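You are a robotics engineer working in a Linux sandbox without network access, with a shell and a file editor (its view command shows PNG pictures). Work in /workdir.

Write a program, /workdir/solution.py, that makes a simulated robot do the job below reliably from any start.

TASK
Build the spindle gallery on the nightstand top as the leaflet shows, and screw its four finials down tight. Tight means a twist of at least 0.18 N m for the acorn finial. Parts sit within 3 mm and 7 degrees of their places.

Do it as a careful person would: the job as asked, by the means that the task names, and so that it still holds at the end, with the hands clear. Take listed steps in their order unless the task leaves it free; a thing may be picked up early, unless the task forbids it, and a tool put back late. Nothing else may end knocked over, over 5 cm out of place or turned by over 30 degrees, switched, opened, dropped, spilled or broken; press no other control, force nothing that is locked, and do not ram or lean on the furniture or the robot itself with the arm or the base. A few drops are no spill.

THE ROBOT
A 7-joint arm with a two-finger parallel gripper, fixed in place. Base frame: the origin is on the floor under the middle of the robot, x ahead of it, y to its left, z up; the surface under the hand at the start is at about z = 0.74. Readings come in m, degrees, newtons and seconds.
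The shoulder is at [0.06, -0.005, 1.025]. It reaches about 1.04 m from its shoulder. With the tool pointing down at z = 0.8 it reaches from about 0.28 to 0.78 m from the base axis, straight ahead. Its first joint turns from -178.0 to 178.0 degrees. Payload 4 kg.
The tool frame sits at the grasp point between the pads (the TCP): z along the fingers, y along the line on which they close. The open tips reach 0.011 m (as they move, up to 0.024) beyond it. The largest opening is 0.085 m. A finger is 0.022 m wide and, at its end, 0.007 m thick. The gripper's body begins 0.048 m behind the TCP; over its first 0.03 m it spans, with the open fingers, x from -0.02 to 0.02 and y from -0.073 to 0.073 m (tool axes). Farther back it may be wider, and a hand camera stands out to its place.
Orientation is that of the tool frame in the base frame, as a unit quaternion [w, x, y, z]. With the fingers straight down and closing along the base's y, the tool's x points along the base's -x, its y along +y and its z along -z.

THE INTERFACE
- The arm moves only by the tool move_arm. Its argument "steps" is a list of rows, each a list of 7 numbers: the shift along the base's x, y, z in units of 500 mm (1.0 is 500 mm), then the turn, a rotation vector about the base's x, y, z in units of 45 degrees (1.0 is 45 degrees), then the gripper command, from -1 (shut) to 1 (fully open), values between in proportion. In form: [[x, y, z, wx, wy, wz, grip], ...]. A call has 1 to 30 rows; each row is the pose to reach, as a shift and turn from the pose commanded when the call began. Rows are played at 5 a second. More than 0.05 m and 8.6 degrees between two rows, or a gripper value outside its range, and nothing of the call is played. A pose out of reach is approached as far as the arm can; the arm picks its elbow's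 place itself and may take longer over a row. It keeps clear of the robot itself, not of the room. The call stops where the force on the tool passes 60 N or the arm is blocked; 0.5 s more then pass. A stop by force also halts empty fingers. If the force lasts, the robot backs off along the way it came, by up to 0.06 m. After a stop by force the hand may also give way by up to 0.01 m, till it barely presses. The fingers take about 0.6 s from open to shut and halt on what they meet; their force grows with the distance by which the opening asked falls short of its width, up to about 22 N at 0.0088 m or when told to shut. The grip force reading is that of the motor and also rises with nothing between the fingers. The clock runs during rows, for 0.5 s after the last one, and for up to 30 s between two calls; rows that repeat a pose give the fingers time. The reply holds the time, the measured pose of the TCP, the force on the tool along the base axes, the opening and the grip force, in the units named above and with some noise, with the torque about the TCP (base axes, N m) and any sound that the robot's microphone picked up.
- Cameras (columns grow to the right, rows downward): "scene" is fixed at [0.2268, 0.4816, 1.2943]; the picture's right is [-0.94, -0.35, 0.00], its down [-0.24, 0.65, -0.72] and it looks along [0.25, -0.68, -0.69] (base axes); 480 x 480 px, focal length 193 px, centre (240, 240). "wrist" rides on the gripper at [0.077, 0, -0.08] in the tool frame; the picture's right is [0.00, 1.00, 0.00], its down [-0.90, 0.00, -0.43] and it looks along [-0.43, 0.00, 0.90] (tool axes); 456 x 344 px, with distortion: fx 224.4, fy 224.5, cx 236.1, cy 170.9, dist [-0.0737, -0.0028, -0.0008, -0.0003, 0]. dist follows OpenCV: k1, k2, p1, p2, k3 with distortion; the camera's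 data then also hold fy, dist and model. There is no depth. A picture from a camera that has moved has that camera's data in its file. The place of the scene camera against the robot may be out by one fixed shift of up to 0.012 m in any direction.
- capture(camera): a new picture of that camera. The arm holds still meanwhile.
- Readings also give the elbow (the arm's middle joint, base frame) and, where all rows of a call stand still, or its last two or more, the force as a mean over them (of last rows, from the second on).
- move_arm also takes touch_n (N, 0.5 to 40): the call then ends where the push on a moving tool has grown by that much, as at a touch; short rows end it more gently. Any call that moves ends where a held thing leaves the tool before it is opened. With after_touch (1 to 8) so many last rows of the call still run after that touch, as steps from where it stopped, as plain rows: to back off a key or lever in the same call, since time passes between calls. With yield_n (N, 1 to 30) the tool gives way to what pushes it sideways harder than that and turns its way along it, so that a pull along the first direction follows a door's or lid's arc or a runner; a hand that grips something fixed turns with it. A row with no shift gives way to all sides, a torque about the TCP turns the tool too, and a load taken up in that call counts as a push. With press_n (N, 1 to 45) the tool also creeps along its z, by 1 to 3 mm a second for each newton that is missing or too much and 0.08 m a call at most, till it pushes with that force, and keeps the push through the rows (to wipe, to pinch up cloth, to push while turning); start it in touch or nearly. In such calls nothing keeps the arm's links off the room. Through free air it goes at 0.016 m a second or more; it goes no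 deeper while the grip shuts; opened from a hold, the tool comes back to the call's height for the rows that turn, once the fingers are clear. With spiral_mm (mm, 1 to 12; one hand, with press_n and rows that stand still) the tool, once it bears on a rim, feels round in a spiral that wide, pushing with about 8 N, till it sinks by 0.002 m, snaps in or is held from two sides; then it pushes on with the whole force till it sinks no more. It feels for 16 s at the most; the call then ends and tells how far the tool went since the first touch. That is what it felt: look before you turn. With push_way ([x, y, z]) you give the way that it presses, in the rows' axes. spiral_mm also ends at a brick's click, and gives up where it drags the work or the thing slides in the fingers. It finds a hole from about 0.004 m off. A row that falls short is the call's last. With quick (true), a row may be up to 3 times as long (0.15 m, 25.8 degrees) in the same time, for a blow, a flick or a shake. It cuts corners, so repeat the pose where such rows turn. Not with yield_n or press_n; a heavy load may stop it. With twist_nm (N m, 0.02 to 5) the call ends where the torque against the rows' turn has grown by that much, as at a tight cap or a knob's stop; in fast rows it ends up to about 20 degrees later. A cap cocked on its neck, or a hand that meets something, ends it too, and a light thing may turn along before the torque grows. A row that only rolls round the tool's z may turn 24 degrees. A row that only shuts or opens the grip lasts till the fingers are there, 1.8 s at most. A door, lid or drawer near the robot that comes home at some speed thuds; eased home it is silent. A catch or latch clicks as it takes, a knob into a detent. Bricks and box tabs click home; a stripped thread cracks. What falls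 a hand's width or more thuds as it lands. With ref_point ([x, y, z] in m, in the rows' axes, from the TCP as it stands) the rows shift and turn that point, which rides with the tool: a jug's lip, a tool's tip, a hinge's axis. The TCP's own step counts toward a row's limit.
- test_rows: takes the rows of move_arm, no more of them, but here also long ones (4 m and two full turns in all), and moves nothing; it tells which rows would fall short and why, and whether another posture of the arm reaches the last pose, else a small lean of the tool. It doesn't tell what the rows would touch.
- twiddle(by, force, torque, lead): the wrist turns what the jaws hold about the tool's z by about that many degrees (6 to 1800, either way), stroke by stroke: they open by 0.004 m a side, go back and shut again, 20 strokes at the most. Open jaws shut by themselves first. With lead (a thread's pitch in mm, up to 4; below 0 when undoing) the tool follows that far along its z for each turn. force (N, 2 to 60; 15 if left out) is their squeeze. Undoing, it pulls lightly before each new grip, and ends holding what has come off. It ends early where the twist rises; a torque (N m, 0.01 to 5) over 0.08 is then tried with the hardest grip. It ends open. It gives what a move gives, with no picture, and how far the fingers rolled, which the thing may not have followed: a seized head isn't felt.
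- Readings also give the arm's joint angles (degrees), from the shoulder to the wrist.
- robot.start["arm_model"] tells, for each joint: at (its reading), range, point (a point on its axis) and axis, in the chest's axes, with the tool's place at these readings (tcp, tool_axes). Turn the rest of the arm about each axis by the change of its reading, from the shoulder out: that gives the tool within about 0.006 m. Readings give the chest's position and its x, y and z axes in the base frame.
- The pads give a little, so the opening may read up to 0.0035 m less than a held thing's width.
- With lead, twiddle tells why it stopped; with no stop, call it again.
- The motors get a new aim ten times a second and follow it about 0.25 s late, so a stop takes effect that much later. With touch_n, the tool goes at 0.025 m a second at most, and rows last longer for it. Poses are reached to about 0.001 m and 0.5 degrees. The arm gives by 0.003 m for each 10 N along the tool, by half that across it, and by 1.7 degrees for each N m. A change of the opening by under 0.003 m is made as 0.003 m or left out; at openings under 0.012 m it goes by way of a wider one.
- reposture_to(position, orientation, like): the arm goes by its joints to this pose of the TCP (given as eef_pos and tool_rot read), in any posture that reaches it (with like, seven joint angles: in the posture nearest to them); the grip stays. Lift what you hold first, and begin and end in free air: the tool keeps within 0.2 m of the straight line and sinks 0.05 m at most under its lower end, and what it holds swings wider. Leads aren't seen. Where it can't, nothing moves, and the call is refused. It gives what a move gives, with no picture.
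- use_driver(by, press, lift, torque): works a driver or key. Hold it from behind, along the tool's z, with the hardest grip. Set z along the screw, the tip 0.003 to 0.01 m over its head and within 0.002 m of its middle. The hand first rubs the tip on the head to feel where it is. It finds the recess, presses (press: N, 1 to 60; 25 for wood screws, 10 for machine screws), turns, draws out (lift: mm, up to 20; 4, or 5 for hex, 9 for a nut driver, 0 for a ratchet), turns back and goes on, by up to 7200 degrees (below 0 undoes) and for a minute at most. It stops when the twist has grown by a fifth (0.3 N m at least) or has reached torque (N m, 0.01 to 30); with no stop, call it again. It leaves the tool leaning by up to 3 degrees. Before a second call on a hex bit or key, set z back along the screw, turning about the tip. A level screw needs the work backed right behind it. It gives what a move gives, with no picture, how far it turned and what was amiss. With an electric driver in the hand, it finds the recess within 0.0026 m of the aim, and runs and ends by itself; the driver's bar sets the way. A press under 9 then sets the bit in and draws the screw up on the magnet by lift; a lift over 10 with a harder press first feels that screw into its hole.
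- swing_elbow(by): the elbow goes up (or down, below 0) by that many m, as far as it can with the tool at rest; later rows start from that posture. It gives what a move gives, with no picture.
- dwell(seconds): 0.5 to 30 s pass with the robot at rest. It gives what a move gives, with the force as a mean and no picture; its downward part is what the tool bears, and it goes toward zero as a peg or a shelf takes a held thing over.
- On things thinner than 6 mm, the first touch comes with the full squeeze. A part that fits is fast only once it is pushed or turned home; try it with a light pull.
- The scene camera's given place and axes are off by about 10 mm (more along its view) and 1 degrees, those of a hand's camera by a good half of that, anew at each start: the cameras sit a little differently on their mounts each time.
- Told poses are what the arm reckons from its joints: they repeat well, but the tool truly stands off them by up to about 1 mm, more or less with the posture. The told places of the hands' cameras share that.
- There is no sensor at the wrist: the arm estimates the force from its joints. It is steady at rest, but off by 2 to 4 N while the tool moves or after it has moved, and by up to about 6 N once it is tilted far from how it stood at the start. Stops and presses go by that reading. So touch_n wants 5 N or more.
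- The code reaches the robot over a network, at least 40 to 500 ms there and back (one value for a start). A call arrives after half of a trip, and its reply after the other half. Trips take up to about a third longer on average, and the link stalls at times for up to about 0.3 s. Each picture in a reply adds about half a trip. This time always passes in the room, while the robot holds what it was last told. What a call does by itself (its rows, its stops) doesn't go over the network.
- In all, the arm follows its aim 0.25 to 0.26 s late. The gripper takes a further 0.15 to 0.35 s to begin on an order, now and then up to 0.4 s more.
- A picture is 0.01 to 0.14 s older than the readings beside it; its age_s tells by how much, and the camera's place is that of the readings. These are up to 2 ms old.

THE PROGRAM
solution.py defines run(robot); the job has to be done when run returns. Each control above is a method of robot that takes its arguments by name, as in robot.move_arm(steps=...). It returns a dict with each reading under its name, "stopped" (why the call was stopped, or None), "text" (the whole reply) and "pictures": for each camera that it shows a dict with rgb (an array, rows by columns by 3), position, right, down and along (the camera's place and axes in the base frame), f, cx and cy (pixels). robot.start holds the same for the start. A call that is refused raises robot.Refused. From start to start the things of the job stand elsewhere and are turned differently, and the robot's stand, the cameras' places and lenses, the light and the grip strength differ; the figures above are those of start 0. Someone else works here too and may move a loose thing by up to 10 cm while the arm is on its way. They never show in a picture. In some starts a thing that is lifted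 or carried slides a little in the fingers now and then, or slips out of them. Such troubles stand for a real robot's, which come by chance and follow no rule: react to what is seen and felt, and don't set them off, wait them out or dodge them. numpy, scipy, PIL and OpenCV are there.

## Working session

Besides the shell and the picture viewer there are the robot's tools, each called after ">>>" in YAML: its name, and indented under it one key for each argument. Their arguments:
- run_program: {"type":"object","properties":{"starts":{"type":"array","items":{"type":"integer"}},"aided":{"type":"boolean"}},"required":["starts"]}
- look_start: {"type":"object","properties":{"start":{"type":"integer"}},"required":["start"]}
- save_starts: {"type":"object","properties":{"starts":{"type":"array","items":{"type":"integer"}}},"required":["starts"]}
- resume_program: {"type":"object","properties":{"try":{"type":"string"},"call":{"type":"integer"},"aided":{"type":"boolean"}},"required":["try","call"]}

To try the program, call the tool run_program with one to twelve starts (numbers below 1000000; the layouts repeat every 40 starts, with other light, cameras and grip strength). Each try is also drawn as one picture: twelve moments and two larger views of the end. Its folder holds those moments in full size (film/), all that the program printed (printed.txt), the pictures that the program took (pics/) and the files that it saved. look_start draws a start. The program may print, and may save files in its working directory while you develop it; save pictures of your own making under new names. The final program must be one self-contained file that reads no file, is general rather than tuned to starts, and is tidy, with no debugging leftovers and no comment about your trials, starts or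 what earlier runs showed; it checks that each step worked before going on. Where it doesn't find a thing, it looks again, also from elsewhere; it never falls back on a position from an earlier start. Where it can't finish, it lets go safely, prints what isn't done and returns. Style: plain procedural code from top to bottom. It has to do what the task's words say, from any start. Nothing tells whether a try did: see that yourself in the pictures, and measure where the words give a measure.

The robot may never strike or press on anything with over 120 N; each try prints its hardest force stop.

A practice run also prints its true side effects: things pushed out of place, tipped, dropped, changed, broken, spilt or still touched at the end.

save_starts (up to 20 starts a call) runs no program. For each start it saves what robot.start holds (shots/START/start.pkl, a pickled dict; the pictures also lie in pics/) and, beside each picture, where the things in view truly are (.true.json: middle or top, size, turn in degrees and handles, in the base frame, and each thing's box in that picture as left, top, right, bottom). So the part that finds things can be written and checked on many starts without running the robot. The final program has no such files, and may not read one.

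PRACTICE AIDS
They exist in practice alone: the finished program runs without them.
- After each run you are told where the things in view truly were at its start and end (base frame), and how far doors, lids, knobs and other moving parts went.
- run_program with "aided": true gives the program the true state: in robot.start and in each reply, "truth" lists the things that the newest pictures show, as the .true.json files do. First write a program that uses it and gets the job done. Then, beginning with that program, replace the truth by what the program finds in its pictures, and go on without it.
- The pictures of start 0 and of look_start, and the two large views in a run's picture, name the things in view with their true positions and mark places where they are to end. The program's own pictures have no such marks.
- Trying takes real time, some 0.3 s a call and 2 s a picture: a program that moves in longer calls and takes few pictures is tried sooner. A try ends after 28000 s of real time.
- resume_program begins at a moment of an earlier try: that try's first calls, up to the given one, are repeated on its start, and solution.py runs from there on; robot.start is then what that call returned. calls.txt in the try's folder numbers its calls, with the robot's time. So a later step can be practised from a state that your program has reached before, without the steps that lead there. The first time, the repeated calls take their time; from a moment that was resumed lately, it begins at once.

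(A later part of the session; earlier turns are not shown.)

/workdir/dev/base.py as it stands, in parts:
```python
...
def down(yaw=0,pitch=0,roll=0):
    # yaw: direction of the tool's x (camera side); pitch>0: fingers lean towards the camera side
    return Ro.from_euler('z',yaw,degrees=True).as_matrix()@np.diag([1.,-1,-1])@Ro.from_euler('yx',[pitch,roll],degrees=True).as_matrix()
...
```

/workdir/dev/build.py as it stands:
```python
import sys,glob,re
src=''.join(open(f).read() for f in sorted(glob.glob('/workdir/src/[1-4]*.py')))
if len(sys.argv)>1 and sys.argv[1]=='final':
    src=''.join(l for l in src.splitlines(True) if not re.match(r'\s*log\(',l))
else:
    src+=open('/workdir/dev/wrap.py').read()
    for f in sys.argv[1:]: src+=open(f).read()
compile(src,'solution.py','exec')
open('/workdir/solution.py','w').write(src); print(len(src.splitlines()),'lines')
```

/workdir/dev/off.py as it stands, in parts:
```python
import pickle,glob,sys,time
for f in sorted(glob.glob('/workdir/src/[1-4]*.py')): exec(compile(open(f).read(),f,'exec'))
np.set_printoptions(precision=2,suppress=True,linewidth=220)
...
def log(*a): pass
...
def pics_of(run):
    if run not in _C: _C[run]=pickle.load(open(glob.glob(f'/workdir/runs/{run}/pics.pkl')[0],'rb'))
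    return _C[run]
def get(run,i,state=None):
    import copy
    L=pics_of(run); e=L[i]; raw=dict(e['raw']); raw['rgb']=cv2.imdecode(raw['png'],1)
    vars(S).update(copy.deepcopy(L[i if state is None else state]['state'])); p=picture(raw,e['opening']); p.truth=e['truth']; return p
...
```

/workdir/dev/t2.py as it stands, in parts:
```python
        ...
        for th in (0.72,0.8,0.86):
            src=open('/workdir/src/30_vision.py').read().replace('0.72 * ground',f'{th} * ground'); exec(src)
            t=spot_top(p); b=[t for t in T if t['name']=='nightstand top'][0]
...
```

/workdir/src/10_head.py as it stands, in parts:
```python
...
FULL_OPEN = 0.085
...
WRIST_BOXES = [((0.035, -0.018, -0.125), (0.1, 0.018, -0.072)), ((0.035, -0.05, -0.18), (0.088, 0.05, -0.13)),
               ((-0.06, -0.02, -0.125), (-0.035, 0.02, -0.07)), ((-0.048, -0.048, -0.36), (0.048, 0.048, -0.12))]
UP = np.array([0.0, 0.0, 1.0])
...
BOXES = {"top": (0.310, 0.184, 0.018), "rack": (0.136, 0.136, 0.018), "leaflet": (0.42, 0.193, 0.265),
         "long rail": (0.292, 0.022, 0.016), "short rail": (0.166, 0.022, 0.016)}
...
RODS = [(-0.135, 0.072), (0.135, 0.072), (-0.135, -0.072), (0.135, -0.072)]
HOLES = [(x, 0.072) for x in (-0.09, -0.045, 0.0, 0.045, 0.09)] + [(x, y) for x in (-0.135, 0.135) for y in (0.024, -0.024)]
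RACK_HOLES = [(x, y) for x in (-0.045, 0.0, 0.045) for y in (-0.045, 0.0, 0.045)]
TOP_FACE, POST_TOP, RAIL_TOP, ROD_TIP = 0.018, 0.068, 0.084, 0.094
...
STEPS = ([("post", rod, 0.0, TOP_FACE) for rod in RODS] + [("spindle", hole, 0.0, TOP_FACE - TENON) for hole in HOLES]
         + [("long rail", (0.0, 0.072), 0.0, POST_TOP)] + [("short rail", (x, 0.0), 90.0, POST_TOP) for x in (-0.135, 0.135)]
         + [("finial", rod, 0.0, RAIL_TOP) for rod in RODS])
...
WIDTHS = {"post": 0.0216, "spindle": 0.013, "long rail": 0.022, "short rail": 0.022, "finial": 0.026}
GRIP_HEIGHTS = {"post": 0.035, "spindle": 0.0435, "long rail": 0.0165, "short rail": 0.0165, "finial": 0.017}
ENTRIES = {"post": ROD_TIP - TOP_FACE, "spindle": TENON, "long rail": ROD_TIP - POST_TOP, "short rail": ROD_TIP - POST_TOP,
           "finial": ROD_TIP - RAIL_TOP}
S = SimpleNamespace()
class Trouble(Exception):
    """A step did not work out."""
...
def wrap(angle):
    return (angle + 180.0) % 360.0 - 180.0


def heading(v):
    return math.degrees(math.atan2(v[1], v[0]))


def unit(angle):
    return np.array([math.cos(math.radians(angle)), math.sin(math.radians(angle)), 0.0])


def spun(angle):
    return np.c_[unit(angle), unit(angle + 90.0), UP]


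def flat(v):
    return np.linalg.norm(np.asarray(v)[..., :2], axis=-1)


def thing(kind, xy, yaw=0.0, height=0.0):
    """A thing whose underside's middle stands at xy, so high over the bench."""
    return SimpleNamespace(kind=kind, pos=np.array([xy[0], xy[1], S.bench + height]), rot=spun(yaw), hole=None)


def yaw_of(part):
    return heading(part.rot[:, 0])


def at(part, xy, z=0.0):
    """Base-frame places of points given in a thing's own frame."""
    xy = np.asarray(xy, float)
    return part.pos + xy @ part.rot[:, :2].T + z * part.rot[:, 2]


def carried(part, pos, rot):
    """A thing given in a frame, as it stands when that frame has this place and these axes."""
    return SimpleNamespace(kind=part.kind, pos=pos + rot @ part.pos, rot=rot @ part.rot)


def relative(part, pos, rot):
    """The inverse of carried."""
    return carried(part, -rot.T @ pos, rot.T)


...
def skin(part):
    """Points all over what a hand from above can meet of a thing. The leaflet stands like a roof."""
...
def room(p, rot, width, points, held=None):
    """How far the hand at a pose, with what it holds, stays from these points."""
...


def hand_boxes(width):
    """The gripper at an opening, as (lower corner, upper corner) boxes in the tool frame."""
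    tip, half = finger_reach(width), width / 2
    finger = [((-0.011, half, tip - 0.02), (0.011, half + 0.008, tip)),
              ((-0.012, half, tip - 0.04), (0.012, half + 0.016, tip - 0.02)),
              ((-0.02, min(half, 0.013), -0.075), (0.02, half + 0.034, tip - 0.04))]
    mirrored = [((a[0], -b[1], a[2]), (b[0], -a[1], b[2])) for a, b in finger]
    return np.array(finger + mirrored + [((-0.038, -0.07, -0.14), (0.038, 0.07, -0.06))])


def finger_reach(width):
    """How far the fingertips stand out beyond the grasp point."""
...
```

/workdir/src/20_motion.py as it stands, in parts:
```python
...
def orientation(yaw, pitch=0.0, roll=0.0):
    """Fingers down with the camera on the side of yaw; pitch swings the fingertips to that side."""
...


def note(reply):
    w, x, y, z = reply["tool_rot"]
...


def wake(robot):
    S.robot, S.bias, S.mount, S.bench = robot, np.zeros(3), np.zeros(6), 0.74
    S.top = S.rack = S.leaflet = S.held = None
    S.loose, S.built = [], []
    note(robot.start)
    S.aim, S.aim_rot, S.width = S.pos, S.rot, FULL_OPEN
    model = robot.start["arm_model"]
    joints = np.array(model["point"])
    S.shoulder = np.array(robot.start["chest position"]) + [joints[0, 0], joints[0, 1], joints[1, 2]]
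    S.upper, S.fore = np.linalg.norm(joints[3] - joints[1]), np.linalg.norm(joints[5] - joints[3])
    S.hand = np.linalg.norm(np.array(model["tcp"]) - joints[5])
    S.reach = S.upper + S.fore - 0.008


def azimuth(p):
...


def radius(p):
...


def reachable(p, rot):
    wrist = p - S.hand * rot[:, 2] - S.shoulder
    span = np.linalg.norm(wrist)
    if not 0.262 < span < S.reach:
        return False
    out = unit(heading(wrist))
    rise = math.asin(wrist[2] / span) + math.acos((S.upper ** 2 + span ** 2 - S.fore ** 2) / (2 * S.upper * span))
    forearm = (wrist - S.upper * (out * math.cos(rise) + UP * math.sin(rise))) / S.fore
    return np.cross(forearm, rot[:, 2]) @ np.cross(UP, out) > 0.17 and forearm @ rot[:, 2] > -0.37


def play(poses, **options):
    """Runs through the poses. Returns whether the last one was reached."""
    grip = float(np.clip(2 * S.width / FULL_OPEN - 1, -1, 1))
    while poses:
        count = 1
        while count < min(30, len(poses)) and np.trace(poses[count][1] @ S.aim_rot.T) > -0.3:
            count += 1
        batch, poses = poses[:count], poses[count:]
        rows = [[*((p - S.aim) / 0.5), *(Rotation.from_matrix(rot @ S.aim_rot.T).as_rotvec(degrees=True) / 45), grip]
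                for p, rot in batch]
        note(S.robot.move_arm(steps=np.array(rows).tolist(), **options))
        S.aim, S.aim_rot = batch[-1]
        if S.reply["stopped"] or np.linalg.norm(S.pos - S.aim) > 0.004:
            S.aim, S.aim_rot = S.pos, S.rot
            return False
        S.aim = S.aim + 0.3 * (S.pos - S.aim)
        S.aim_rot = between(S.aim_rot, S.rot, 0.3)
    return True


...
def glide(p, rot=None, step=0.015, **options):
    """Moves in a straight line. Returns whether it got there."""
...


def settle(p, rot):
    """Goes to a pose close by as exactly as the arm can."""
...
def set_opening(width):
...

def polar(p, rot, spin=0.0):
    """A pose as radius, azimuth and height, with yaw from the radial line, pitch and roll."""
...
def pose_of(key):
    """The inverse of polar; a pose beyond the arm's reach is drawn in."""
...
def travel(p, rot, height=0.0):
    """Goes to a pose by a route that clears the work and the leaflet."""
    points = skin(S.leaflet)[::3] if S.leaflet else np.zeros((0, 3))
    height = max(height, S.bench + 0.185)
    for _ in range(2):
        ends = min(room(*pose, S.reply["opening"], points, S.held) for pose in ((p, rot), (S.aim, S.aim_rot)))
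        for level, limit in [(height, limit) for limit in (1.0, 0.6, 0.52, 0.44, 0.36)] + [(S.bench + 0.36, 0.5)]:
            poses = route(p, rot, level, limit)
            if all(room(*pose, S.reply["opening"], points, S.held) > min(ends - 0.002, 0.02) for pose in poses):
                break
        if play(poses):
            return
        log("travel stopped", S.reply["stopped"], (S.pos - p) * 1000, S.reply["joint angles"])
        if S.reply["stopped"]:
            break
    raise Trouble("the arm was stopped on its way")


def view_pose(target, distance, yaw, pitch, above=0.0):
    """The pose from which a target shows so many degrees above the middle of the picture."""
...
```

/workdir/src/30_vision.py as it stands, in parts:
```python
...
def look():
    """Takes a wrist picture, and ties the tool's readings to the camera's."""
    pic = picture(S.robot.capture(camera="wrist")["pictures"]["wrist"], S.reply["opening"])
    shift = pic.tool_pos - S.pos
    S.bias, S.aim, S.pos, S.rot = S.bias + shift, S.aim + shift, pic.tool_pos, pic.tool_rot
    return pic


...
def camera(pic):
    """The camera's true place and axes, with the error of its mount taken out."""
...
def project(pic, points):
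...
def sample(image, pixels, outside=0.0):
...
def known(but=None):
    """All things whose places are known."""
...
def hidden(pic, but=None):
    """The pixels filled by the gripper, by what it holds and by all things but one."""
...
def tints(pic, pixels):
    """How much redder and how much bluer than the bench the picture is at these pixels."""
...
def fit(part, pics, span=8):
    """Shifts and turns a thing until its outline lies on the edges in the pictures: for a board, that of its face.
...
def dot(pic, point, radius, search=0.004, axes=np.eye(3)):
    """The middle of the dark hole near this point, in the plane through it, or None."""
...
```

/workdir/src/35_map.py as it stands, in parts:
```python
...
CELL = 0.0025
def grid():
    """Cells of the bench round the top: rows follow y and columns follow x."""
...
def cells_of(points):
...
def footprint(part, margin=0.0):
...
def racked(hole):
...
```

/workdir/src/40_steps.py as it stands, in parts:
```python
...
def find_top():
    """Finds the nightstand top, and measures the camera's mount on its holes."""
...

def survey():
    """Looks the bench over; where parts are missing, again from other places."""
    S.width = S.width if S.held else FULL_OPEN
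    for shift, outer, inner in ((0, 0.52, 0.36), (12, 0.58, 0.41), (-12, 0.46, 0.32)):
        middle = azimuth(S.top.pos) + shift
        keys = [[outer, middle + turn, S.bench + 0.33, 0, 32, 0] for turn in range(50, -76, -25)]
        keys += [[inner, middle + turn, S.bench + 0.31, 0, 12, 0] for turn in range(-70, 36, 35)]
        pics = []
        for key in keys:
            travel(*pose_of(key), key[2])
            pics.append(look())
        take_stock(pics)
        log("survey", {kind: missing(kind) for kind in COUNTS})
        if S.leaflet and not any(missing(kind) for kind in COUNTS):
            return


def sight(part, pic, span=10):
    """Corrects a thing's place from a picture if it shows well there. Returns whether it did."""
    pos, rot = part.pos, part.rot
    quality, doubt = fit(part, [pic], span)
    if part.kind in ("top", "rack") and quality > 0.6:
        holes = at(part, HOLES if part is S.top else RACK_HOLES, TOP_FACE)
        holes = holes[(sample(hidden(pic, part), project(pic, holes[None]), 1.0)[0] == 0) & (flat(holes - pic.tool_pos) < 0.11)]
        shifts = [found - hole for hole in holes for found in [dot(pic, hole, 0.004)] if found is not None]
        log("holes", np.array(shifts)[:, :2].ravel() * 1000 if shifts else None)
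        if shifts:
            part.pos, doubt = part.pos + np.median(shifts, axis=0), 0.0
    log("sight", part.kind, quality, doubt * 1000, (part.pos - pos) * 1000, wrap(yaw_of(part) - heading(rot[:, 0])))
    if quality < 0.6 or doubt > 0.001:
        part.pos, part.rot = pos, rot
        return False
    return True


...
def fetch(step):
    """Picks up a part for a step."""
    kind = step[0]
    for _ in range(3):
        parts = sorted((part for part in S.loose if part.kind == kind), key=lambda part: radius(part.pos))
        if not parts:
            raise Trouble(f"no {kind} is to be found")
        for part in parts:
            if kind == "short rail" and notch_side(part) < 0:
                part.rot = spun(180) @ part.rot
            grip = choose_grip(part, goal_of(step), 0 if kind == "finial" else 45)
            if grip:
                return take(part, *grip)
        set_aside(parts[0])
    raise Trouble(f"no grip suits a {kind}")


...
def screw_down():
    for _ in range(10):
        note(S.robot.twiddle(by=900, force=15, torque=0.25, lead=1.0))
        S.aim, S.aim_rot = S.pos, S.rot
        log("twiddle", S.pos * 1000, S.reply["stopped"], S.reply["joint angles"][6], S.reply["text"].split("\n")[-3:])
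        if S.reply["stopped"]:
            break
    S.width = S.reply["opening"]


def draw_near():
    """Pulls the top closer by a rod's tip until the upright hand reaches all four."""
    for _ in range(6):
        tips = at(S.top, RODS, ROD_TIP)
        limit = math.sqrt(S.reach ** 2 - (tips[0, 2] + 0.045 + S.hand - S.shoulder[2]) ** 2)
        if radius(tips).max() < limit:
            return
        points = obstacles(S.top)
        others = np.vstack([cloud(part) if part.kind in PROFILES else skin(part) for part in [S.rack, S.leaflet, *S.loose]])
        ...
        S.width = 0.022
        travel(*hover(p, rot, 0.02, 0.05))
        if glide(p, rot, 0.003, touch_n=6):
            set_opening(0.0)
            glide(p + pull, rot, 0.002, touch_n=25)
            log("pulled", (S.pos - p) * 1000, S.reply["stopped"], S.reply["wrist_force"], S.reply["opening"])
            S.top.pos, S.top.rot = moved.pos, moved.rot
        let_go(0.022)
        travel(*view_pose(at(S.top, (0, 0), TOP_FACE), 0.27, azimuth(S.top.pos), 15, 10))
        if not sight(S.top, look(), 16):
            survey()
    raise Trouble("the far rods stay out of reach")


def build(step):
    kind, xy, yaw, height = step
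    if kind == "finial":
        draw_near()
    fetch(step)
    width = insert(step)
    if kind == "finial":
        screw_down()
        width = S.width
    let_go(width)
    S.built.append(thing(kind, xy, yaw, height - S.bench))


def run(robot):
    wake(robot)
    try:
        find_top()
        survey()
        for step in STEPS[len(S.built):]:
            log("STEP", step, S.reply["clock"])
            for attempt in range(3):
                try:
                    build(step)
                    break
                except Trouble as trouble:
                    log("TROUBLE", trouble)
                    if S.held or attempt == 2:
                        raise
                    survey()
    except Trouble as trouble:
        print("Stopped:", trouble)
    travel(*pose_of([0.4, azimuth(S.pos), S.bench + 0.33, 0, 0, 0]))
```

```bash
cd /workdir && cp -r src /workdir/dev/src_v1 && python3 - <<'EOF'
import re
def sub(f,a,b,n=1):
    s=open('src/'+f).read(); assert s.count(a)>=1,(f,a); open('src/'+f,'w').write(s.replace(a,b) if n==0 else s.replace(a,b,n))
# ---- motion
sub('20_motion.py','S.loose, S.built = [], []','S.loose, S.built, S.offsets = [], [], []')
sub('20_motion.py','    if not 0.262 < span < S.reach:','    if not 0.262 < span < S.reach or rot[2, 2] > -0.3 or abs(polar(p, rot)[3]) > 155:')
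sub('20_motion.py','forearm @ rot[:, 2] > -0.37','forearm @ rot[:, 2] > -0.28')
sub('20_motion.py','''        if S.reply["stopped"] or np.linalg.norm(S.pos - S.aim) > 0.004:
            S.aim, S.aim_rot = S.pos, S.rot
            return False
''','''        lost = S.held and ("left the tool" in (S.reply["stopped"] or "") or S.reply["opening"] < WIDTHS[S.held.kind] / 2)
        if lost or S.reply["stopped"] or np.linalg.norm(S.pos - S.aim) > 0.004:
            S.aim, S.aim_rot = S.pos, S.rot
            if lost:
                log("LOST", S.held.kind, S.pos * 1000, S.reply["opening"], S.reply["clock"])
                kind, S.held = S.held.kind, None
                raise Trouble(f"a {kind} slipped out of the fingers")
            return False
''')
sub('20_motion.py','''    for _ in range(2):
        ends''','''    for _ in range(3):
        ends''')
sub('20_motion.py','''        if play(poses):
            return
''','''        if play(poses + poses[-1:] * 2):
            return
''')
sub('20_motion.py','''        if S.reply["stopped"]:
            break
    raise''','''        if S.reply["stopped"]:
            break
        key = polar(S.aim, S.aim_rot, np.clip(S.reply["joint angles"][6], -90, 90))
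        glide(*pose_of([np.clip(key[0], 0.35, 0.6), key[1], max(key[2] + 0.02, height), np.clip(key[3], -120, 120), 0, 0]))
    raise''')
# ---- vision
sub('30_vision.py','''    shift = pic.tool_pos - S.pos
    S.bias, S.aim, S.pos, S.rot = S.bias + shift, S.aim + shift, pic.tool_pos, pic.tool_rot
''','''    S.offsets.append(pic.tool_pos - S.reply["eef_pos"])
    bias = np.median(S.offsets[-7:], axis=0)
    S.bias, S.aim, S.pos, S.rot = bias, S.aim + bias - S.bias, pic.tool_pos, pic.tool_rot
''')
EOF
cat > src/38_plan.py <<'EOF'


# ---------------------------------------------------------------- choosing grips

def lies(part):
    return part.rot[2, 2] < 0.7


def grips(part, steepest):
    """The ways to hold a part, best first: the part in the tool frame, and the roll with which the hand takes it."""
    rail = part.kind in BOXES
    alongs = {"long rail": (0.05, 0.065, 0.08, 0.1), "short rail": (0.0, 0.015, 0.03, 0.045)}.get(part.kind, (0.0,))
    pitches = (55, 60, 65, -35, 70, -30, 90) if lies(part) else (0, 8, -8, 15, -15, 25, -25, 35, 45, 55)
    for pitch in (pitch for pitch in pitches if abs(pitch) <= steepest):
        up, floor = (-np.sign(pitch) * unit(0), -WIDTHS[part.kind] / 2) if lies(part) else (UP, 0.0)
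        for roll in (0, 6, -6, 12, -12) if rail else (0,):
            for along in alongs:
                for yaw in (0, 180) if rail else (0,):
                    rot = orientation(yaw, pitch)
                    p = along * unit(yaw) + GRIP_HEIGHTS[part.kind] * UP - 0.01 * rot[:, 2]
                    tips = (p + 0.024 * rot[:, 2]) @ up - 0.011 * abs(rot[:, 0] @ up) - 0.026 * abs(math.sin(math.radians(roll)))
                    origin = SimpleNamespace(kind=part.kind, pos=np.zeros(3), rot=np.eye(3))
                    yield relative(origin, p + max(floor + 0.0025 - tips, 0.0) * up, rot), roll


def tool_for(held, goal, spin=0.0, roll=0.0):
    """The tool's pose that brings what it holds onto a goal, spun about the goal's z."""
    rot = goal.rot @ spun(spin) @ held.rot.T
    p = goal.pos - rot @ held.pos
    rolled = Rotation.from_rotvec(roll * goal.rot[:, 0], degrees=True).as_matrix() @ rot
    return p + 0.01 * (rot[:, 2] - rolled[:, 2]), rolled


def best_way(held, goal, rise, points, roll=0.0, facing=None):
    """How the hand best comes down to a goal from so high above, with its camera toward facing if it can; or None."""
    spins = {"long rail": (0, 180), "short rail": (0,)}.get(held.kind, (0, 180) if lies(goal) else range(0, 360, 10))
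    points = points[flat(points - goal.pos) < 0.3]
    ways = []
    for spin in spins:
        p, rot = tool_for(held, goal, spin, roll)
        if reachable(p, rot) and reachable(p + rise * UP, rot) and lowest(p, rot) > S.bench + 0.01:
            turn = polar(p, rot)[3] if facing is None else wrap(heading(rot[:, 0]) - facing)
            near = points[flat(points - p) < 0.14 + 0.3 * flat(rot[:, 2])]
            for slack in (0.007, 0.0045, 0.0025):
                width = WIDTHS[held.kind] + 2 * slack
                free = min(room(p + up * UP, rot, width, near) for up in ((0.0, 0.02) if rot[2, 2] > -0.99 else (0.0,)))
                worth = min(free, slack + 0.001) - 0.003 * (turn / 180) ** 2
                ways.append(SimpleNamespace(worth=worth, free=free, spin=spin, roll=roll, width=width))
                if free > slack:
                    break
    return max(ways, key=lambda way: way.worth, default=None)


def obstacles(but=None):
    return np.vstack([skin(part) for part in known(but)])


def choose_grip(part, goal, steepest):
    """A grip that suits both where a part is and its goal, with the way to take it; or None."""
    points = obstacles(part)
    best, most = None, 0.0005
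    for held, roll in grips(part, steepest):
        take = best_way(held, part, 0.04, points, roll)
        put = take and take.free > most and best_way(held, goal, ENTRIES[part.kind] + 0.012, points)
        if put and min(take.free, put.free) > most:
            best, most = (held, take), min(take.free, put.free) + 0.001
            if most > 0.0045:
                break
    return best


def free_places(part):
    """Clear places on the bench within easy reach, the nearest first."""
    clear = S.surface.copy()
    for other in known(part):
        clear &= ~footprint(other, 0.03 if other.kind == "leaflet" else 0.0)
    space = cv2.distanceTransform(np.pad(clear[1:-1, 1:-1], 1).astype(np.uint8), cv2.DIST_L2, 3) * CELL
    cells = grid()[::8, ::8][space[::8, ::8] > 0.055]
    cells = cells[(radius(cells) > 0.33) & (radius(cells) < 0.64)]
    for xy in cells[np.argsort(flat(cells - part.pos))]:
        for turn in (0, 30, -30, 60, -60, 90) if part.kind in BOXES else (0,):
            place = thing(part.kind, xy, yaw_of(part) + turn)
            cols, rows = np.clip(cells_of(skin(place)).astype(int), 0, 600).T
            if space[rows, cols].min() > 0.04:
                yield place
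EOF
python3 - <<'EOF'
def sub(f,a,b,n=1):
    s=open('/workdir/src/'+f).read(); assert s.count(a)>=1,(f,a); open('/workdir/src/'+f,'w').write(s.replace(a,b,n))
sub('10_head.py','''def hand_boxes(width):''','''def lowest(p, rot):
    """How low the wrist and its camera hang at a pose."""
    return p[2] + (np.array(WRIST_BOXES) * rot[2]).min(axis=1).sum(axis=1).min()


def hand_boxes(width):''')
s=open('/workdir/src/40_steps.py').read()
i=s.index('def sight(part')
s=s[:i]+'''def sight(part, pics, span=10, most=0.001):
    """Corrects a thing's place from pictures if it shows well there. Returns whether it did."""
    pos, rot, pic = part.pos, part.rot, pics[-1]
    quality, doubt = fit(part, pics, span)
    if part.kind in ("top", "rack") and quality > 0.6:
        holes = at(part, HOLES if part is S.top else RACK_HOLES, TOP_FACE)
        holes = holes[(sample(hidden(pic, part), project(pic, holes[None]), 1.0)[0] == 0) & (flat(holes - pic.tool_pos) < 0.11)]
        shifts = [found - hole for hole in holes for found in [dot(pic, hole, 0.004)] if found is not None]
        if shifts:
            part.pos, doubt = part.pos + np.median(shifts, axis=0), 0.0
    log("sight", part.kind, quality, doubt * 1000, (part.pos - pos)[:2] * 1000, wrap(yaw_of(part) - heading(rot[:, 0])))
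    if quality < 0.6 or doubt > most:
        part.pos, part.rot = pos, rot
        return False
    return True


def notch_side(rail):
    """Whether a short rail's notch is at its own +x end (1) or at the other (-1), seen from beside it."""
    evidence = 0.0
    for distance, slant in ((0.2, 40), (0.26, 30), (0.2, 50)):
        for side in (1, -1):
            for yaw, pitch, above in ((-90 * side, slant + 15.5, 10), (-90 * side, slant, 25.5), (90 * side, 0.5 - slant, 25)):
                p, rot = view_pose(rail.pos, distance, yaw_of(rail) + yaw, pitch, above)
                if p[2] > S.bench + 0.11 and reachable(p, rot) and room(p, rot, FULL_OPEN, obstacles()) > 0.02:
                    break
    return np.sign(evidence)


# ---------------------------------------------------------------- handling

def hover(p, rot, low, high):
    """The highest pose within reach between these heights over p."""
    return next((p + up * UP for up in np.arange(high, low, -0.005) if reachable(p + up * UP, rot)), p + low * UP), rot


def sink(z, step=0.001, **options):
    """Moves straight up or down to a height. Returns whether it got there."""
    return glide(np.r_[S.aim[:2], z], step=step, **options)


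def take(part, held, way):
    """Looks at a part from just above, grips it and lifts it."""
    S.width = way.width
    travel(*hover(*tool_for(held, part, way.spin, way.roll), 0.04, 0.075))
    if not sight(S.rack if part.hole else part, [look()]):
        raise Trouble(f"a {part.kind} is not where it was")
    for other in S.loose:
        other.pos = racked(other.hole).pos if other.hole else other.pos
    p, rot = tool_for(held, part, way.spin, way.roll)
    settle(p + 0.035 * UP, rot)
    if not glide(p, rot, 0.004, touch_n=7):
        log("blocked", (S.pos - p) * 1000, S.reply["stopped"], S.reply["wrist_force"], vars(way))
        sink(S.aim[2] + 0.04, 0.01)
        raise Trouble(f"something is in the way at a {part.kind}")
    settle(p, rot)
    set_opening(0.0)
    S.loose = [other for other in S.loose if other is not part]
    log("gripped", part.kind, way.free, way.spin, way.roll, way.width, S.reply["opening"], (S.pos - p) * 1000, S.reply["clock"])
    if abs(S.reply["opening"] - WIDTHS[part.kind] + 0.0005) > 0.003:
        let_go(way.width)
        raise Trouble(f"the grip missed a {part.kind}")
    S.held = held
    held.pos = held.pos + (p - S.pos) @ S.rot * [1, 0, 1]
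    check_held(look())
    sink(S.aim[2] + 0.012, 0.004)
    glide(*hover(p, rot, 0.04, 0.075))


def check_held(pic):
    """Corrects where the held part sits in the fingers, from its hole."""
    part = carried(S.held, pic.tool_pos, pic.tool_rot)
    if part.kind in ("post", "long rail", "short rail"):
        toward = np.sign(S.held.rot[0, 0])
        hole = {"post": at(part, (0, 0), 0.05), "long rail": at(part, (toward * 0.135, 0), 0.008),
                "short rail": at(part, (toward * 0.072, 0), 0.016)}[part.kind]
        found = dot(pic, hole, 0.0033, 0.004, part.rot)
        log("in hand", None if found is None else (found - hole) @ pic.tool_rot * 1000, S.held.pos * 1000)
        if found is not None:
            S.held.pos = S.held.pos + (found - hole) @ pic.tool_rot * [1, part.kind == "post", 1]


def let_go(width):
    S.held = None
    set_opening(width)
    glide(*hover(S.aim, S.aim_rot, 0.02, 0.05), step=0.008)


def put_down(place):
    """Sets the held part down on the bench."""
    way = best_way(S.held, place, 0.02, obstacles())
    p, rot = tool_for(S.held, place, way.spin)
    travel(p + 0.02 * UP, rot)
    sink(p[2] - 0.004, touch_n=5)
    let_go(way.width)
    place.rot = place.rot @ spun(way.spin)
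    S.loose.append(place)


def set_aside(part):
    """Moves a part to a clear place on the bench."""
    for _, place in zip(range(6), free_places(part)):
        grip = choose_grip(part, place, 70)
        if grip:
            take(part, *grip)
            return put_down(place)
    raise Trouble(f"a {part.kind} cannot be gripped")


def goal_of(step):
    kind, xy, yaw, height = step
    return thing(kind, at(S.top, xy), yaw_of(S.top) + yaw, height)


def fetch(step):
    """Picks up a part for a step."""
    kind = step[0]
    for _ in range(3):
        parts = sorted((part for part in S.loose if part.kind == kind), key=lambda part: radius(part.pos))
        if not parts:
            raise Trouble(f"no {kind} is to be found")
        for part in parts:
            if kind == "short rail" and notch_side(part) < 0:
                part.rot = spun(180) @ part.rot
            grip = choose_grip(part, goal_of(step), 0 if kind == "finial" else 45)
            if grip:
                return take(part, *grip)
        set_aside(parts[0])
    raise Trouble(f"no grip suits a {kind}")


# ---------------------------------------------------------------- building

PROBES = [(0.0, 0.0)] + [tuple(size * unit(a)[:2]) for size, count in ((0.0012, 6), (0.0023, 10)) for a in np.arange(count) * 360 / count]


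def line_up(step):
    """Brings the held part over its place and measures the top from there. Returns the way down."""
    kind, entry = step[0], ENTRIES[step[0]]
    outward = yaw_of(S.top) + heading(np.sign(step[1])) if kind == "finial" else None
    way = best_way(S.held, goal_of(step), entry + 0.008, obstacles(), facing=outward)
    if way is None:
        raise Trouble(f"a {kind}'s place is out of reach")
    p, rot = tool_for(S.held, goal_of(step), way.spin)
    pics = []
    for shift in ((0.025, 0.0), (0.0, 0.0), (0.04, 0.03), (0.04, -0.03))[kind not in BOXES:]:
        view = hover(p + rot[:, :2] @ shift * [1, 1, 0], rot, entry + 0.008, entry + 0.03)
        if reachable(*view) and room(*view, S.reply["opening"], obstacles(), S.held) > 0.004 or not any(shift):
            glide(*view) if pics else travel(*view)
            pics.append(look())
            if sight(S.top, pics, most=0.0006):
                check_held(pics[-1])
                return way
    raise Trouble("the nightstand top is not where it was")


def feel_in(kind, p, rot):
    """Feels for the rod or the hole round p, until the held part goes on."""
    above = p + ENTRIES[kind] * UP
    for probe in PROBES:
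        settle(above + rot[:, :2] @ probe * [1, 1, 0] + 0.003 * UP, rot)
        sink(above[2] - {"spindle": 0.0095, "finial": 0.008}.get(kind, 0.0055), touch_n=6)
        log("probe", np.array(probe) * 1000, (S.pos - above) * 1000, S.reply["stopped"], S.reply["wrist_force"])
        if S.pos[2] < above[2] - {"finial": 0.0023}.get(kind, 0.004):
            return
        sink(above[2] + 0.003, 0.01)
    raise Trouble(f"a {kind} does not go on")


def press_home(kind, p):
    """Slides the held part down its rods to the seat at p; where it catches, works it on with small shifts."""
    sink(p[2] + 0.008, 0.003, touch_n=8)
    middle = S.aim
    for probe in PROBES[:7]:
        glide(np.r_[middle[:2] + 0.6 * np.array(probe), S.aim[2]])
        sink(p[2] - 0.007, touch_n=14 if kind in BOXES else 7)
        log("seated", (S.pos - p) * 1000, S.reply["stopped"], S.reply["wrist_force"])
        if S.pos[2] < p[2] + 0.0012:
            return
        sink(S.aim[2] + 0.002)


def height_at(point, rot, force):
    """Presses on a point with the shut fingertips. Returns how far above it they come to rest."""
    p = point + finger_reach(0.0) * UP
    glide(p + 0.014 * UP, rot)
    sink(p[2] - 0.007, touch_n=force)
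    excess = S.pos[2] - p[2]
    log("height", excess * 1000, S.reply["stopped"], S.reply["wrist_force"])
    sink(p[2] + 0.018, 0.01)
    return excess


def screw_down(seat):
    """Turns the finial on its rod until the twist has twice risen to tight."""
    S.held, risen = None, False
    for _ in range(7):
        note(S.robot.twiddle(by=900, force=15, torque=0.25, lead=1.0))
        S.aim, S.aim_rot, S.width = S.pos, S.rot, S.reply["opening"]
        log("twiddle", (S.pos - seat) * 1000, S.reply["stopped"], S.reply["joint angles"][6], S.reply["fingers rolled"], S.reply["strokes"])
        if S.reply["stopped"]:
            if risen and S.reply["fingers rolled"] < 120:
                return
            settle(seat, S.aim_rot)
        risen = bool(S.reply["stopped"])
    raise Trouble("a finial does not come tight")


''' + s[s.index('def draw_near():'):s.index('def build(step):')] + '''def build(step):
    kind, xy, yaw, height = step
    if kind == "finial":
        draw_near()
    fetch(step)
    way = line_up(step)
    p, rot = tool_for(S.held, goal_of(step), way.spin)
    feel_in(kind, p, rot)
    if kind == "finial":
        look()
        screw_down(np.r_[S.aim[:2], p[2]])
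        way.width = S.width
    elif kind != "spindle":
        press_home(kind, p)
    look()
    let_go(way.width)
    S.built.append(thing(kind, xy, yaw, height - S.bench))
    look()
    if kind in BOXES or kind == "finial":
        set_opening(0.0)
        for x in {"long rail": (-0.1, 0.1), "short rail": (-0.04, 0.04), "finial": (0.0,)}[kind]:
            height_at(at(goal_of(step), (x, 0), 0.031 if kind == "finial" else 0.016), S.aim_rot, 10)


def run(robot):
    wake(robot)
    try:
        find_top()
        survey()
        for step in STEPS[len(S.built):]:
            log("STEP", step, S.reply["clock"])
            for attempt in range(3):
                try:
                    build(step)
                    break
                except Trouble as trouble:
                    log("TROUBLE", trouble)
                    if S.held or attempt == 2:
                        raise
                    survey()
    except Trouble as trouble:
        print("Stopped:", trouble)
    travel(*pose_of([0.4, azimuth(S.pos), S.bench + 0.33, 0, 0, 0]))
'''
s=s.replace('''        travel(*view_pose(at(S.top, (0, 0), TOP_FACE), 0.27, azimuth(S.top.pos), 15, 10))
        if not sight(S.top, look(), 16):
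            survey()
''','''        survey()
''')
open('/workdir/src/40_steps.py','w').write(s)
EOF
grep -n "def notch_side" -A26 dev/src_v1/40_steps.py | head -30; cat > dev/t8.py <<'EOF'
exec(open('/workdir/dev/off.py').read())
for r in ('019_start5','019_start10','019_start12','019_start25','018_start0','016_start6'):
    L=pics_of(r); get(r,len(L)-1)
    if S.leaflet:
        rods=(at(S.top,RODS)-S.leaflet.pos)@S.leaflet.rot
        print(r,'rod to leaflet edge',(-rods[:,1]-0.0965)*1000,rods[:,0]*1000, 'yaw rel', wrap(yaw_of(S.top)-azimuth(S.top.pos)-90))
EOF
python3 dev/t8.py
```

```text
64:def notch_side(rail):
65-    """Whether a short rail's notch is at its own +x end (1) or at the other (-1), seen from beside it."""
66-    evidence = 0.0
67-    for distance, slant in ((0.2, 40), (0.26, 30), (0.2, 50)):
68-        for side in (1, -1):
69-            for yaw, above in ((yaw_of(rail) + 90 * side, slant - 15), (yaw_of(rail) + 90 * side, slant - 25), (yaw_of(rail) - 90 * side, 0)):
70-                pitch = CAMERA_TILT - above - slant if above else CAMERA_TILT + slant - 10
71-                p, rot = view_pose(rail.pos, distance, yaw, pitch, above or 10)
72-                if p[2] > S.bench + 0.12 and reachable(p, rot) and room(p, rot, FULL_OPEN, obstacles()) > 0.02:
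73-                    travel(p, rot)
74-                    pic = look()
75-                    sight(rail, pic, 6)
76-                    toward = np.sign((camera(pic)[0] - rail.pos) @ rail.rot[:, 1])
77-                    spots = [[at(rail, (end * x, toward * 0.011), z) for x in (0.067, 0.072, 0.077) for z in (0.002, 0.004)] for end in (1, -1)]
78-                    pixels = project(pic, np.array(spots))
79-                    red = tints(pic, pixels)[0].mean(axis=1)
80-                    log("notch", distance, slant, side, pitch, red, sample(hidden(pic, rail), pixels, 1.0).max())
81-                    if not sample(hidden(pic, rail), pixels, 1.0).any():
82-                        evidence += red[1] - red[0]
83-                    if abs(evidence) > 0.1:
84-                        return np.sign(evidence)
85-                    break
86-    if abs(evidence) < 0.04:
87-        raise Trouble("a short rail's notch is not to be seen")
88-    return np.sign(evidence)
89-
90-
019_start5 rod to leaflet edge [129.71  92.92 272.37 235.58] [-210.09   57.39 -190.47   77.01] yaw rel 177.70464030915514
019_start10 rod to leaflet edge [119.64 185.65 259.27 325.28] [-159.58  102.23 -194.78   67.03] yaw rel 159.97730243170696
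019_start12 rod to leaflet edge [220.5  292.39  81.7  153.59] [ 176.48  -83.77  138.14 -122.12] yaw rel -2.498741015331859
019_start25 rod to leaflet edge [215.21 225.44  71.31  81.55] [ 123.27 -146.54  117.81 -152.  ] yaw rel -19.82767242168711Traceback (most recent call last):
  File "/workdir/dev/t8.py", line 3, in <module>
    L=pics_of(r); get(r,len(L)-1)
                  ~~~^^^^^^^^^^^^
  File "<string>", line 29, in get
IndexError: list index out of range
```

```bash
cd /workdir && python3 - <<'EOF'
s=open('/workdir/src/40_steps.py').read()
i,j=s.index('def notch_side'),s.index('# ---------------------------------------------------------------- handling')
s=s[:i]+'''def notch_side(rail):
    """Whether a short rail's notch is at its own +x end (1) or at the other (-1), seen from beside it."""
    evidence = 0.0
    for distance, pitch, above in ((0.23, -12, -4.5), (0.2, 40, 25.5), (0.28, -6, -4.5), (0.26, 30, 28), (0.26, -22, -4.5)):
        for yaw in (yaw_of(rail) + 90, yaw_of(rail) - 90):
            p, rot = view_pose(rail.pos, distance, yaw, pitch, above)
            if abs(evidence) < 0.12 and reachable(p, rot) and room(p, rot, FULL_OPEN, obstacles()) > 0.02:
                S.width = FULL_OPEN
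                travel(p, rot)
                pic = look()
                if not sight(rail, [pic], 6, 0.002):
                    continue
                side = 0.011 * np.sign((camera(pic)[0] - rail.pos) @ rail.rot[:, 1])
                spots = [[at(rail, (end * x, side), z) for x in (0.067, 0.072, 0.077) for z in (0.002, 0.004)] for end in (1, -1)]
                pixels = project(pic, np.array(spots))
                red = tints(pic, pixels)[0].mean(axis=1)
                log("notch", distance, pitch, red, sample(hidden(pic, rail), pixels, 1.0).max())
                if not sample(hidden(pic, rail), pixels, 1.0).any():
                    evidence += red[1] - red[0]
    if abs(evidence) < 0.05:
        raise Trouble("a short rail's notch is not to be seen")
    return np.sign(evidence)


'''+s[j:]
open('/workdir/src/40_steps.py','w').write(s)
EOF
sed -n '/^def draw_near/,/^def build/p' src/40_steps.py | head -5; cat dev/t4.py; python3 dev/build.py
```

```text
def draw_near():
    """Pulls the top closer by a rod's tip until the upright hand reaches all four."""
    for _ in range(6):
        tips = at(S.top, RODS, ROD_TIP)
        limit = math.sqrt(S.reach ** 2 - (tips[0, 2] + 0.045 + S.hand - S.shoulder[2]) ** 2)
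exec(open('/workdir/dev/off.py').read())
for s in (1,3,5,6,10,11,12,25):
    P,T=load('015',s); top,sg,e=calib(P); S.map_middle=top.pos; S.top=top
    take_stock([p for p in P if p.name in('outer','inner')])
    t0=time.time(); out=[]
    for step in STEPS:
        g=goal_of(step); r=None
        for part in sorted((p for p in S.loose if p.kind==step[0]),key=lambda p:radius(p.pos)):
            r=choose_grip(part,g,45)
            if r: break
        if r:
            held,way=r; p,rot=tool_for(held,part,way[1],way[2]); k=polar(p,rot); put=best_way(held,g,ENTRIES[part.kind]+0.012,obstacles(part)); k2=polar(*tool_for(held,g,put[1]))
            out.append('%s p%.0f r%.0f y%.0f/%.0f c%.0f/%.0f'%(step[0][:2],k[4],k[5],k[3],k2[3],min(way[0]*1000,99),min(put[0]*1000,99)))
        else: out.append(step[0]+' FAIL')
        S.loose=[o for o in S.loose if o is not part]; S.built.append(thing(step[0],step[1],step[2],step[3]-S.bench))
    print(s,'%.1fs'%(time.time()-t0),' | '.join(out))
1209 lines
```

```bash
cd /workdir && sed -i 's/tool_for(held,part,way\[1\],way\[2\])/tool_for(held,part,way.spin,way.roll)/; s/tool_for(held,g,put\[1\])/tool_for(held,g,put.spin)/; s/way\[0\]/way.free/; s/put\[0\]/put.free/' dev/t4.py && sed -i "s/if r:\$/if r and step[0]=='spindle' and min(r[1].free,1)>0.004: pass\n        elif r:/" dev/t4.py && python3 dev/t4.py
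```

```text
1 4.3s po p8 r0 y-2/-5 c19/13 | po p-0 r0 y1/-3 c11/13 | po p-0 r0 y-4/-1 c14/13 | po p-0 r0 y1/-3 c34/13 | lo p-0 r0 y66/72 c26/12 | sh p-0 r0 y-15/-27 c35/16 | sh p-0 r0 y34/-3 c99/16 | fi p8 r0 y-3/-45 c28/4 | fi p-8 r0 y2/-43 c51/5 | fi p-0 r0 y-0/-31 c34/10 | fi p-0 r0 y-4/-3 c99/10
3 5.2s po p8 r0 y4/3 c11/13 | po p-0 r0 y-4/-5 c33/13 | po p-0 r0 y-2/-3 c58/13 | po p-0 r0 y-0/4 c8/13 | lo p-0 r0 y60/69 c11/12 | sh p-0 r0 y88/-30 c99/16 | sh p15 r6 y64/-6 c9/18 | fi p8 r0 y-1/-47 c62/4 | fi p-8 r0 y2/-45 c30/5 | fi p-0 r0 y-2/-33 c42/10 | fi p-0 r0 y5/-6 c99/10
5 5.8s po p8 r0 y-1/-4 c30/13 | po p-0 r0 y2/-3 c49/13 | po p8 r0 y-24/2 c10/13 | po p35 r0 y-2/50 c35/13 | lo p-0 r0 y70/82 c16/12 | sh p-0 r0 y26/-16 c24/16 | sh p-0 r0 y6/8 c12/16 | fi p8 r0 y-5/-35 c99/4 | fi p15 r0 y5/37 c51/5 | fi p15 r0 y4/-8 c25/8 | fi p15 r0 y2/-1 c99/8
6 4.1s po p-0 r0 y-1/2 c35/13 | po p-0 r0 y0/-4 c15/13 | po p8 r0 y-2/-0 c68/13 | po p15 r0 y4/-1 c32/13 | lo p0 r0 y64/84 c26/12 | sh p8 r-6 y-155/10 c25/15 | sh p-0 r0 y-152/-12 c87/16 | fi p8 r0 y4/52 c13/5 | fi p8 r0 y-2/-54 c80/5 | fi p8 r0 y2/10 c60/9 | fi p8 r0 y-0/-11 c99/9
10 4.8s po p-0 r0 y-1/-0 c12/13 | po p-0 r0 y-2/-2 c10/13 | po p-0 r0 y-54/0 c9/13 | po p-0 r0 y-3/-3 c38/13 | lo p-0 r0 y56/67 c4/12 | sh p-0 r0 y11/-35 c17/16 | sh p-0 r0 y115/-3 c64/16 | fi p-8 r0 y1/10 c16/5 | fi p-8 r0 y-3/-42 c22/5 | fi p-0 r0 y-3/-40 c99/10 | fi p-0 r0 y4/-3 c12/10
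11 6.0s po p-0 r0 y4/1 c72/13 | po p-0 r0 y-2/-0 c69/13 | po p-0 r0 y3/2 c47/13 | po p-0 r0 y-5/-0 c99/13 | lo p-0 r0 y62/69 c40/12 | sh p-0 r0 y24/147 c11/16 | short rail FAIL | fi p-8 r0 y-99/11 c6/5 | fi p-8 r0 y-60/-40 c15/5 | fi p-0 r0 y-5/-38 c57/10 | fi p-0 r0 y-2/-0 c99/10
12 6.0s po p-0 r0 y1/3 c23/13 | po p-0 r0 y-4/3 c30/13 | po p-0 r0 y1/0 c24/13 | po p8 r0 y-2/-3 c58/13 | lo p-0 r0 y64/82 c17/12 | short rail FAIL | short rail FAIL | fi p8 r0 y3/53 c99/5 | fi p8 r0 y-4/-57 c32/5 | fi p-0 r0 y-4/10 c56/10 | fi p-0 r0 y-1/-13 c99/10
25 4.3s po p-0 r0 y-2/4 c10/13 | po p-0 r0 y-5/5 c20/13 | po p-0 r0 y1/-4 c13/13 | po p-0 r0 y0/2 c70/13 | lo p-0 r0 y46/63 c46/12 | sh p-0 r0 y10/-5 c60/16 | sh p-0 r6 y7/149 c4/17 | fi p8 r0 y2/35 c99/5 | fi p8 r0 y4/-76 c31/5 | fi p-0 r0 y-1/-4 c99/10 | fi p-0 r0 y74/-28 c9/10
```

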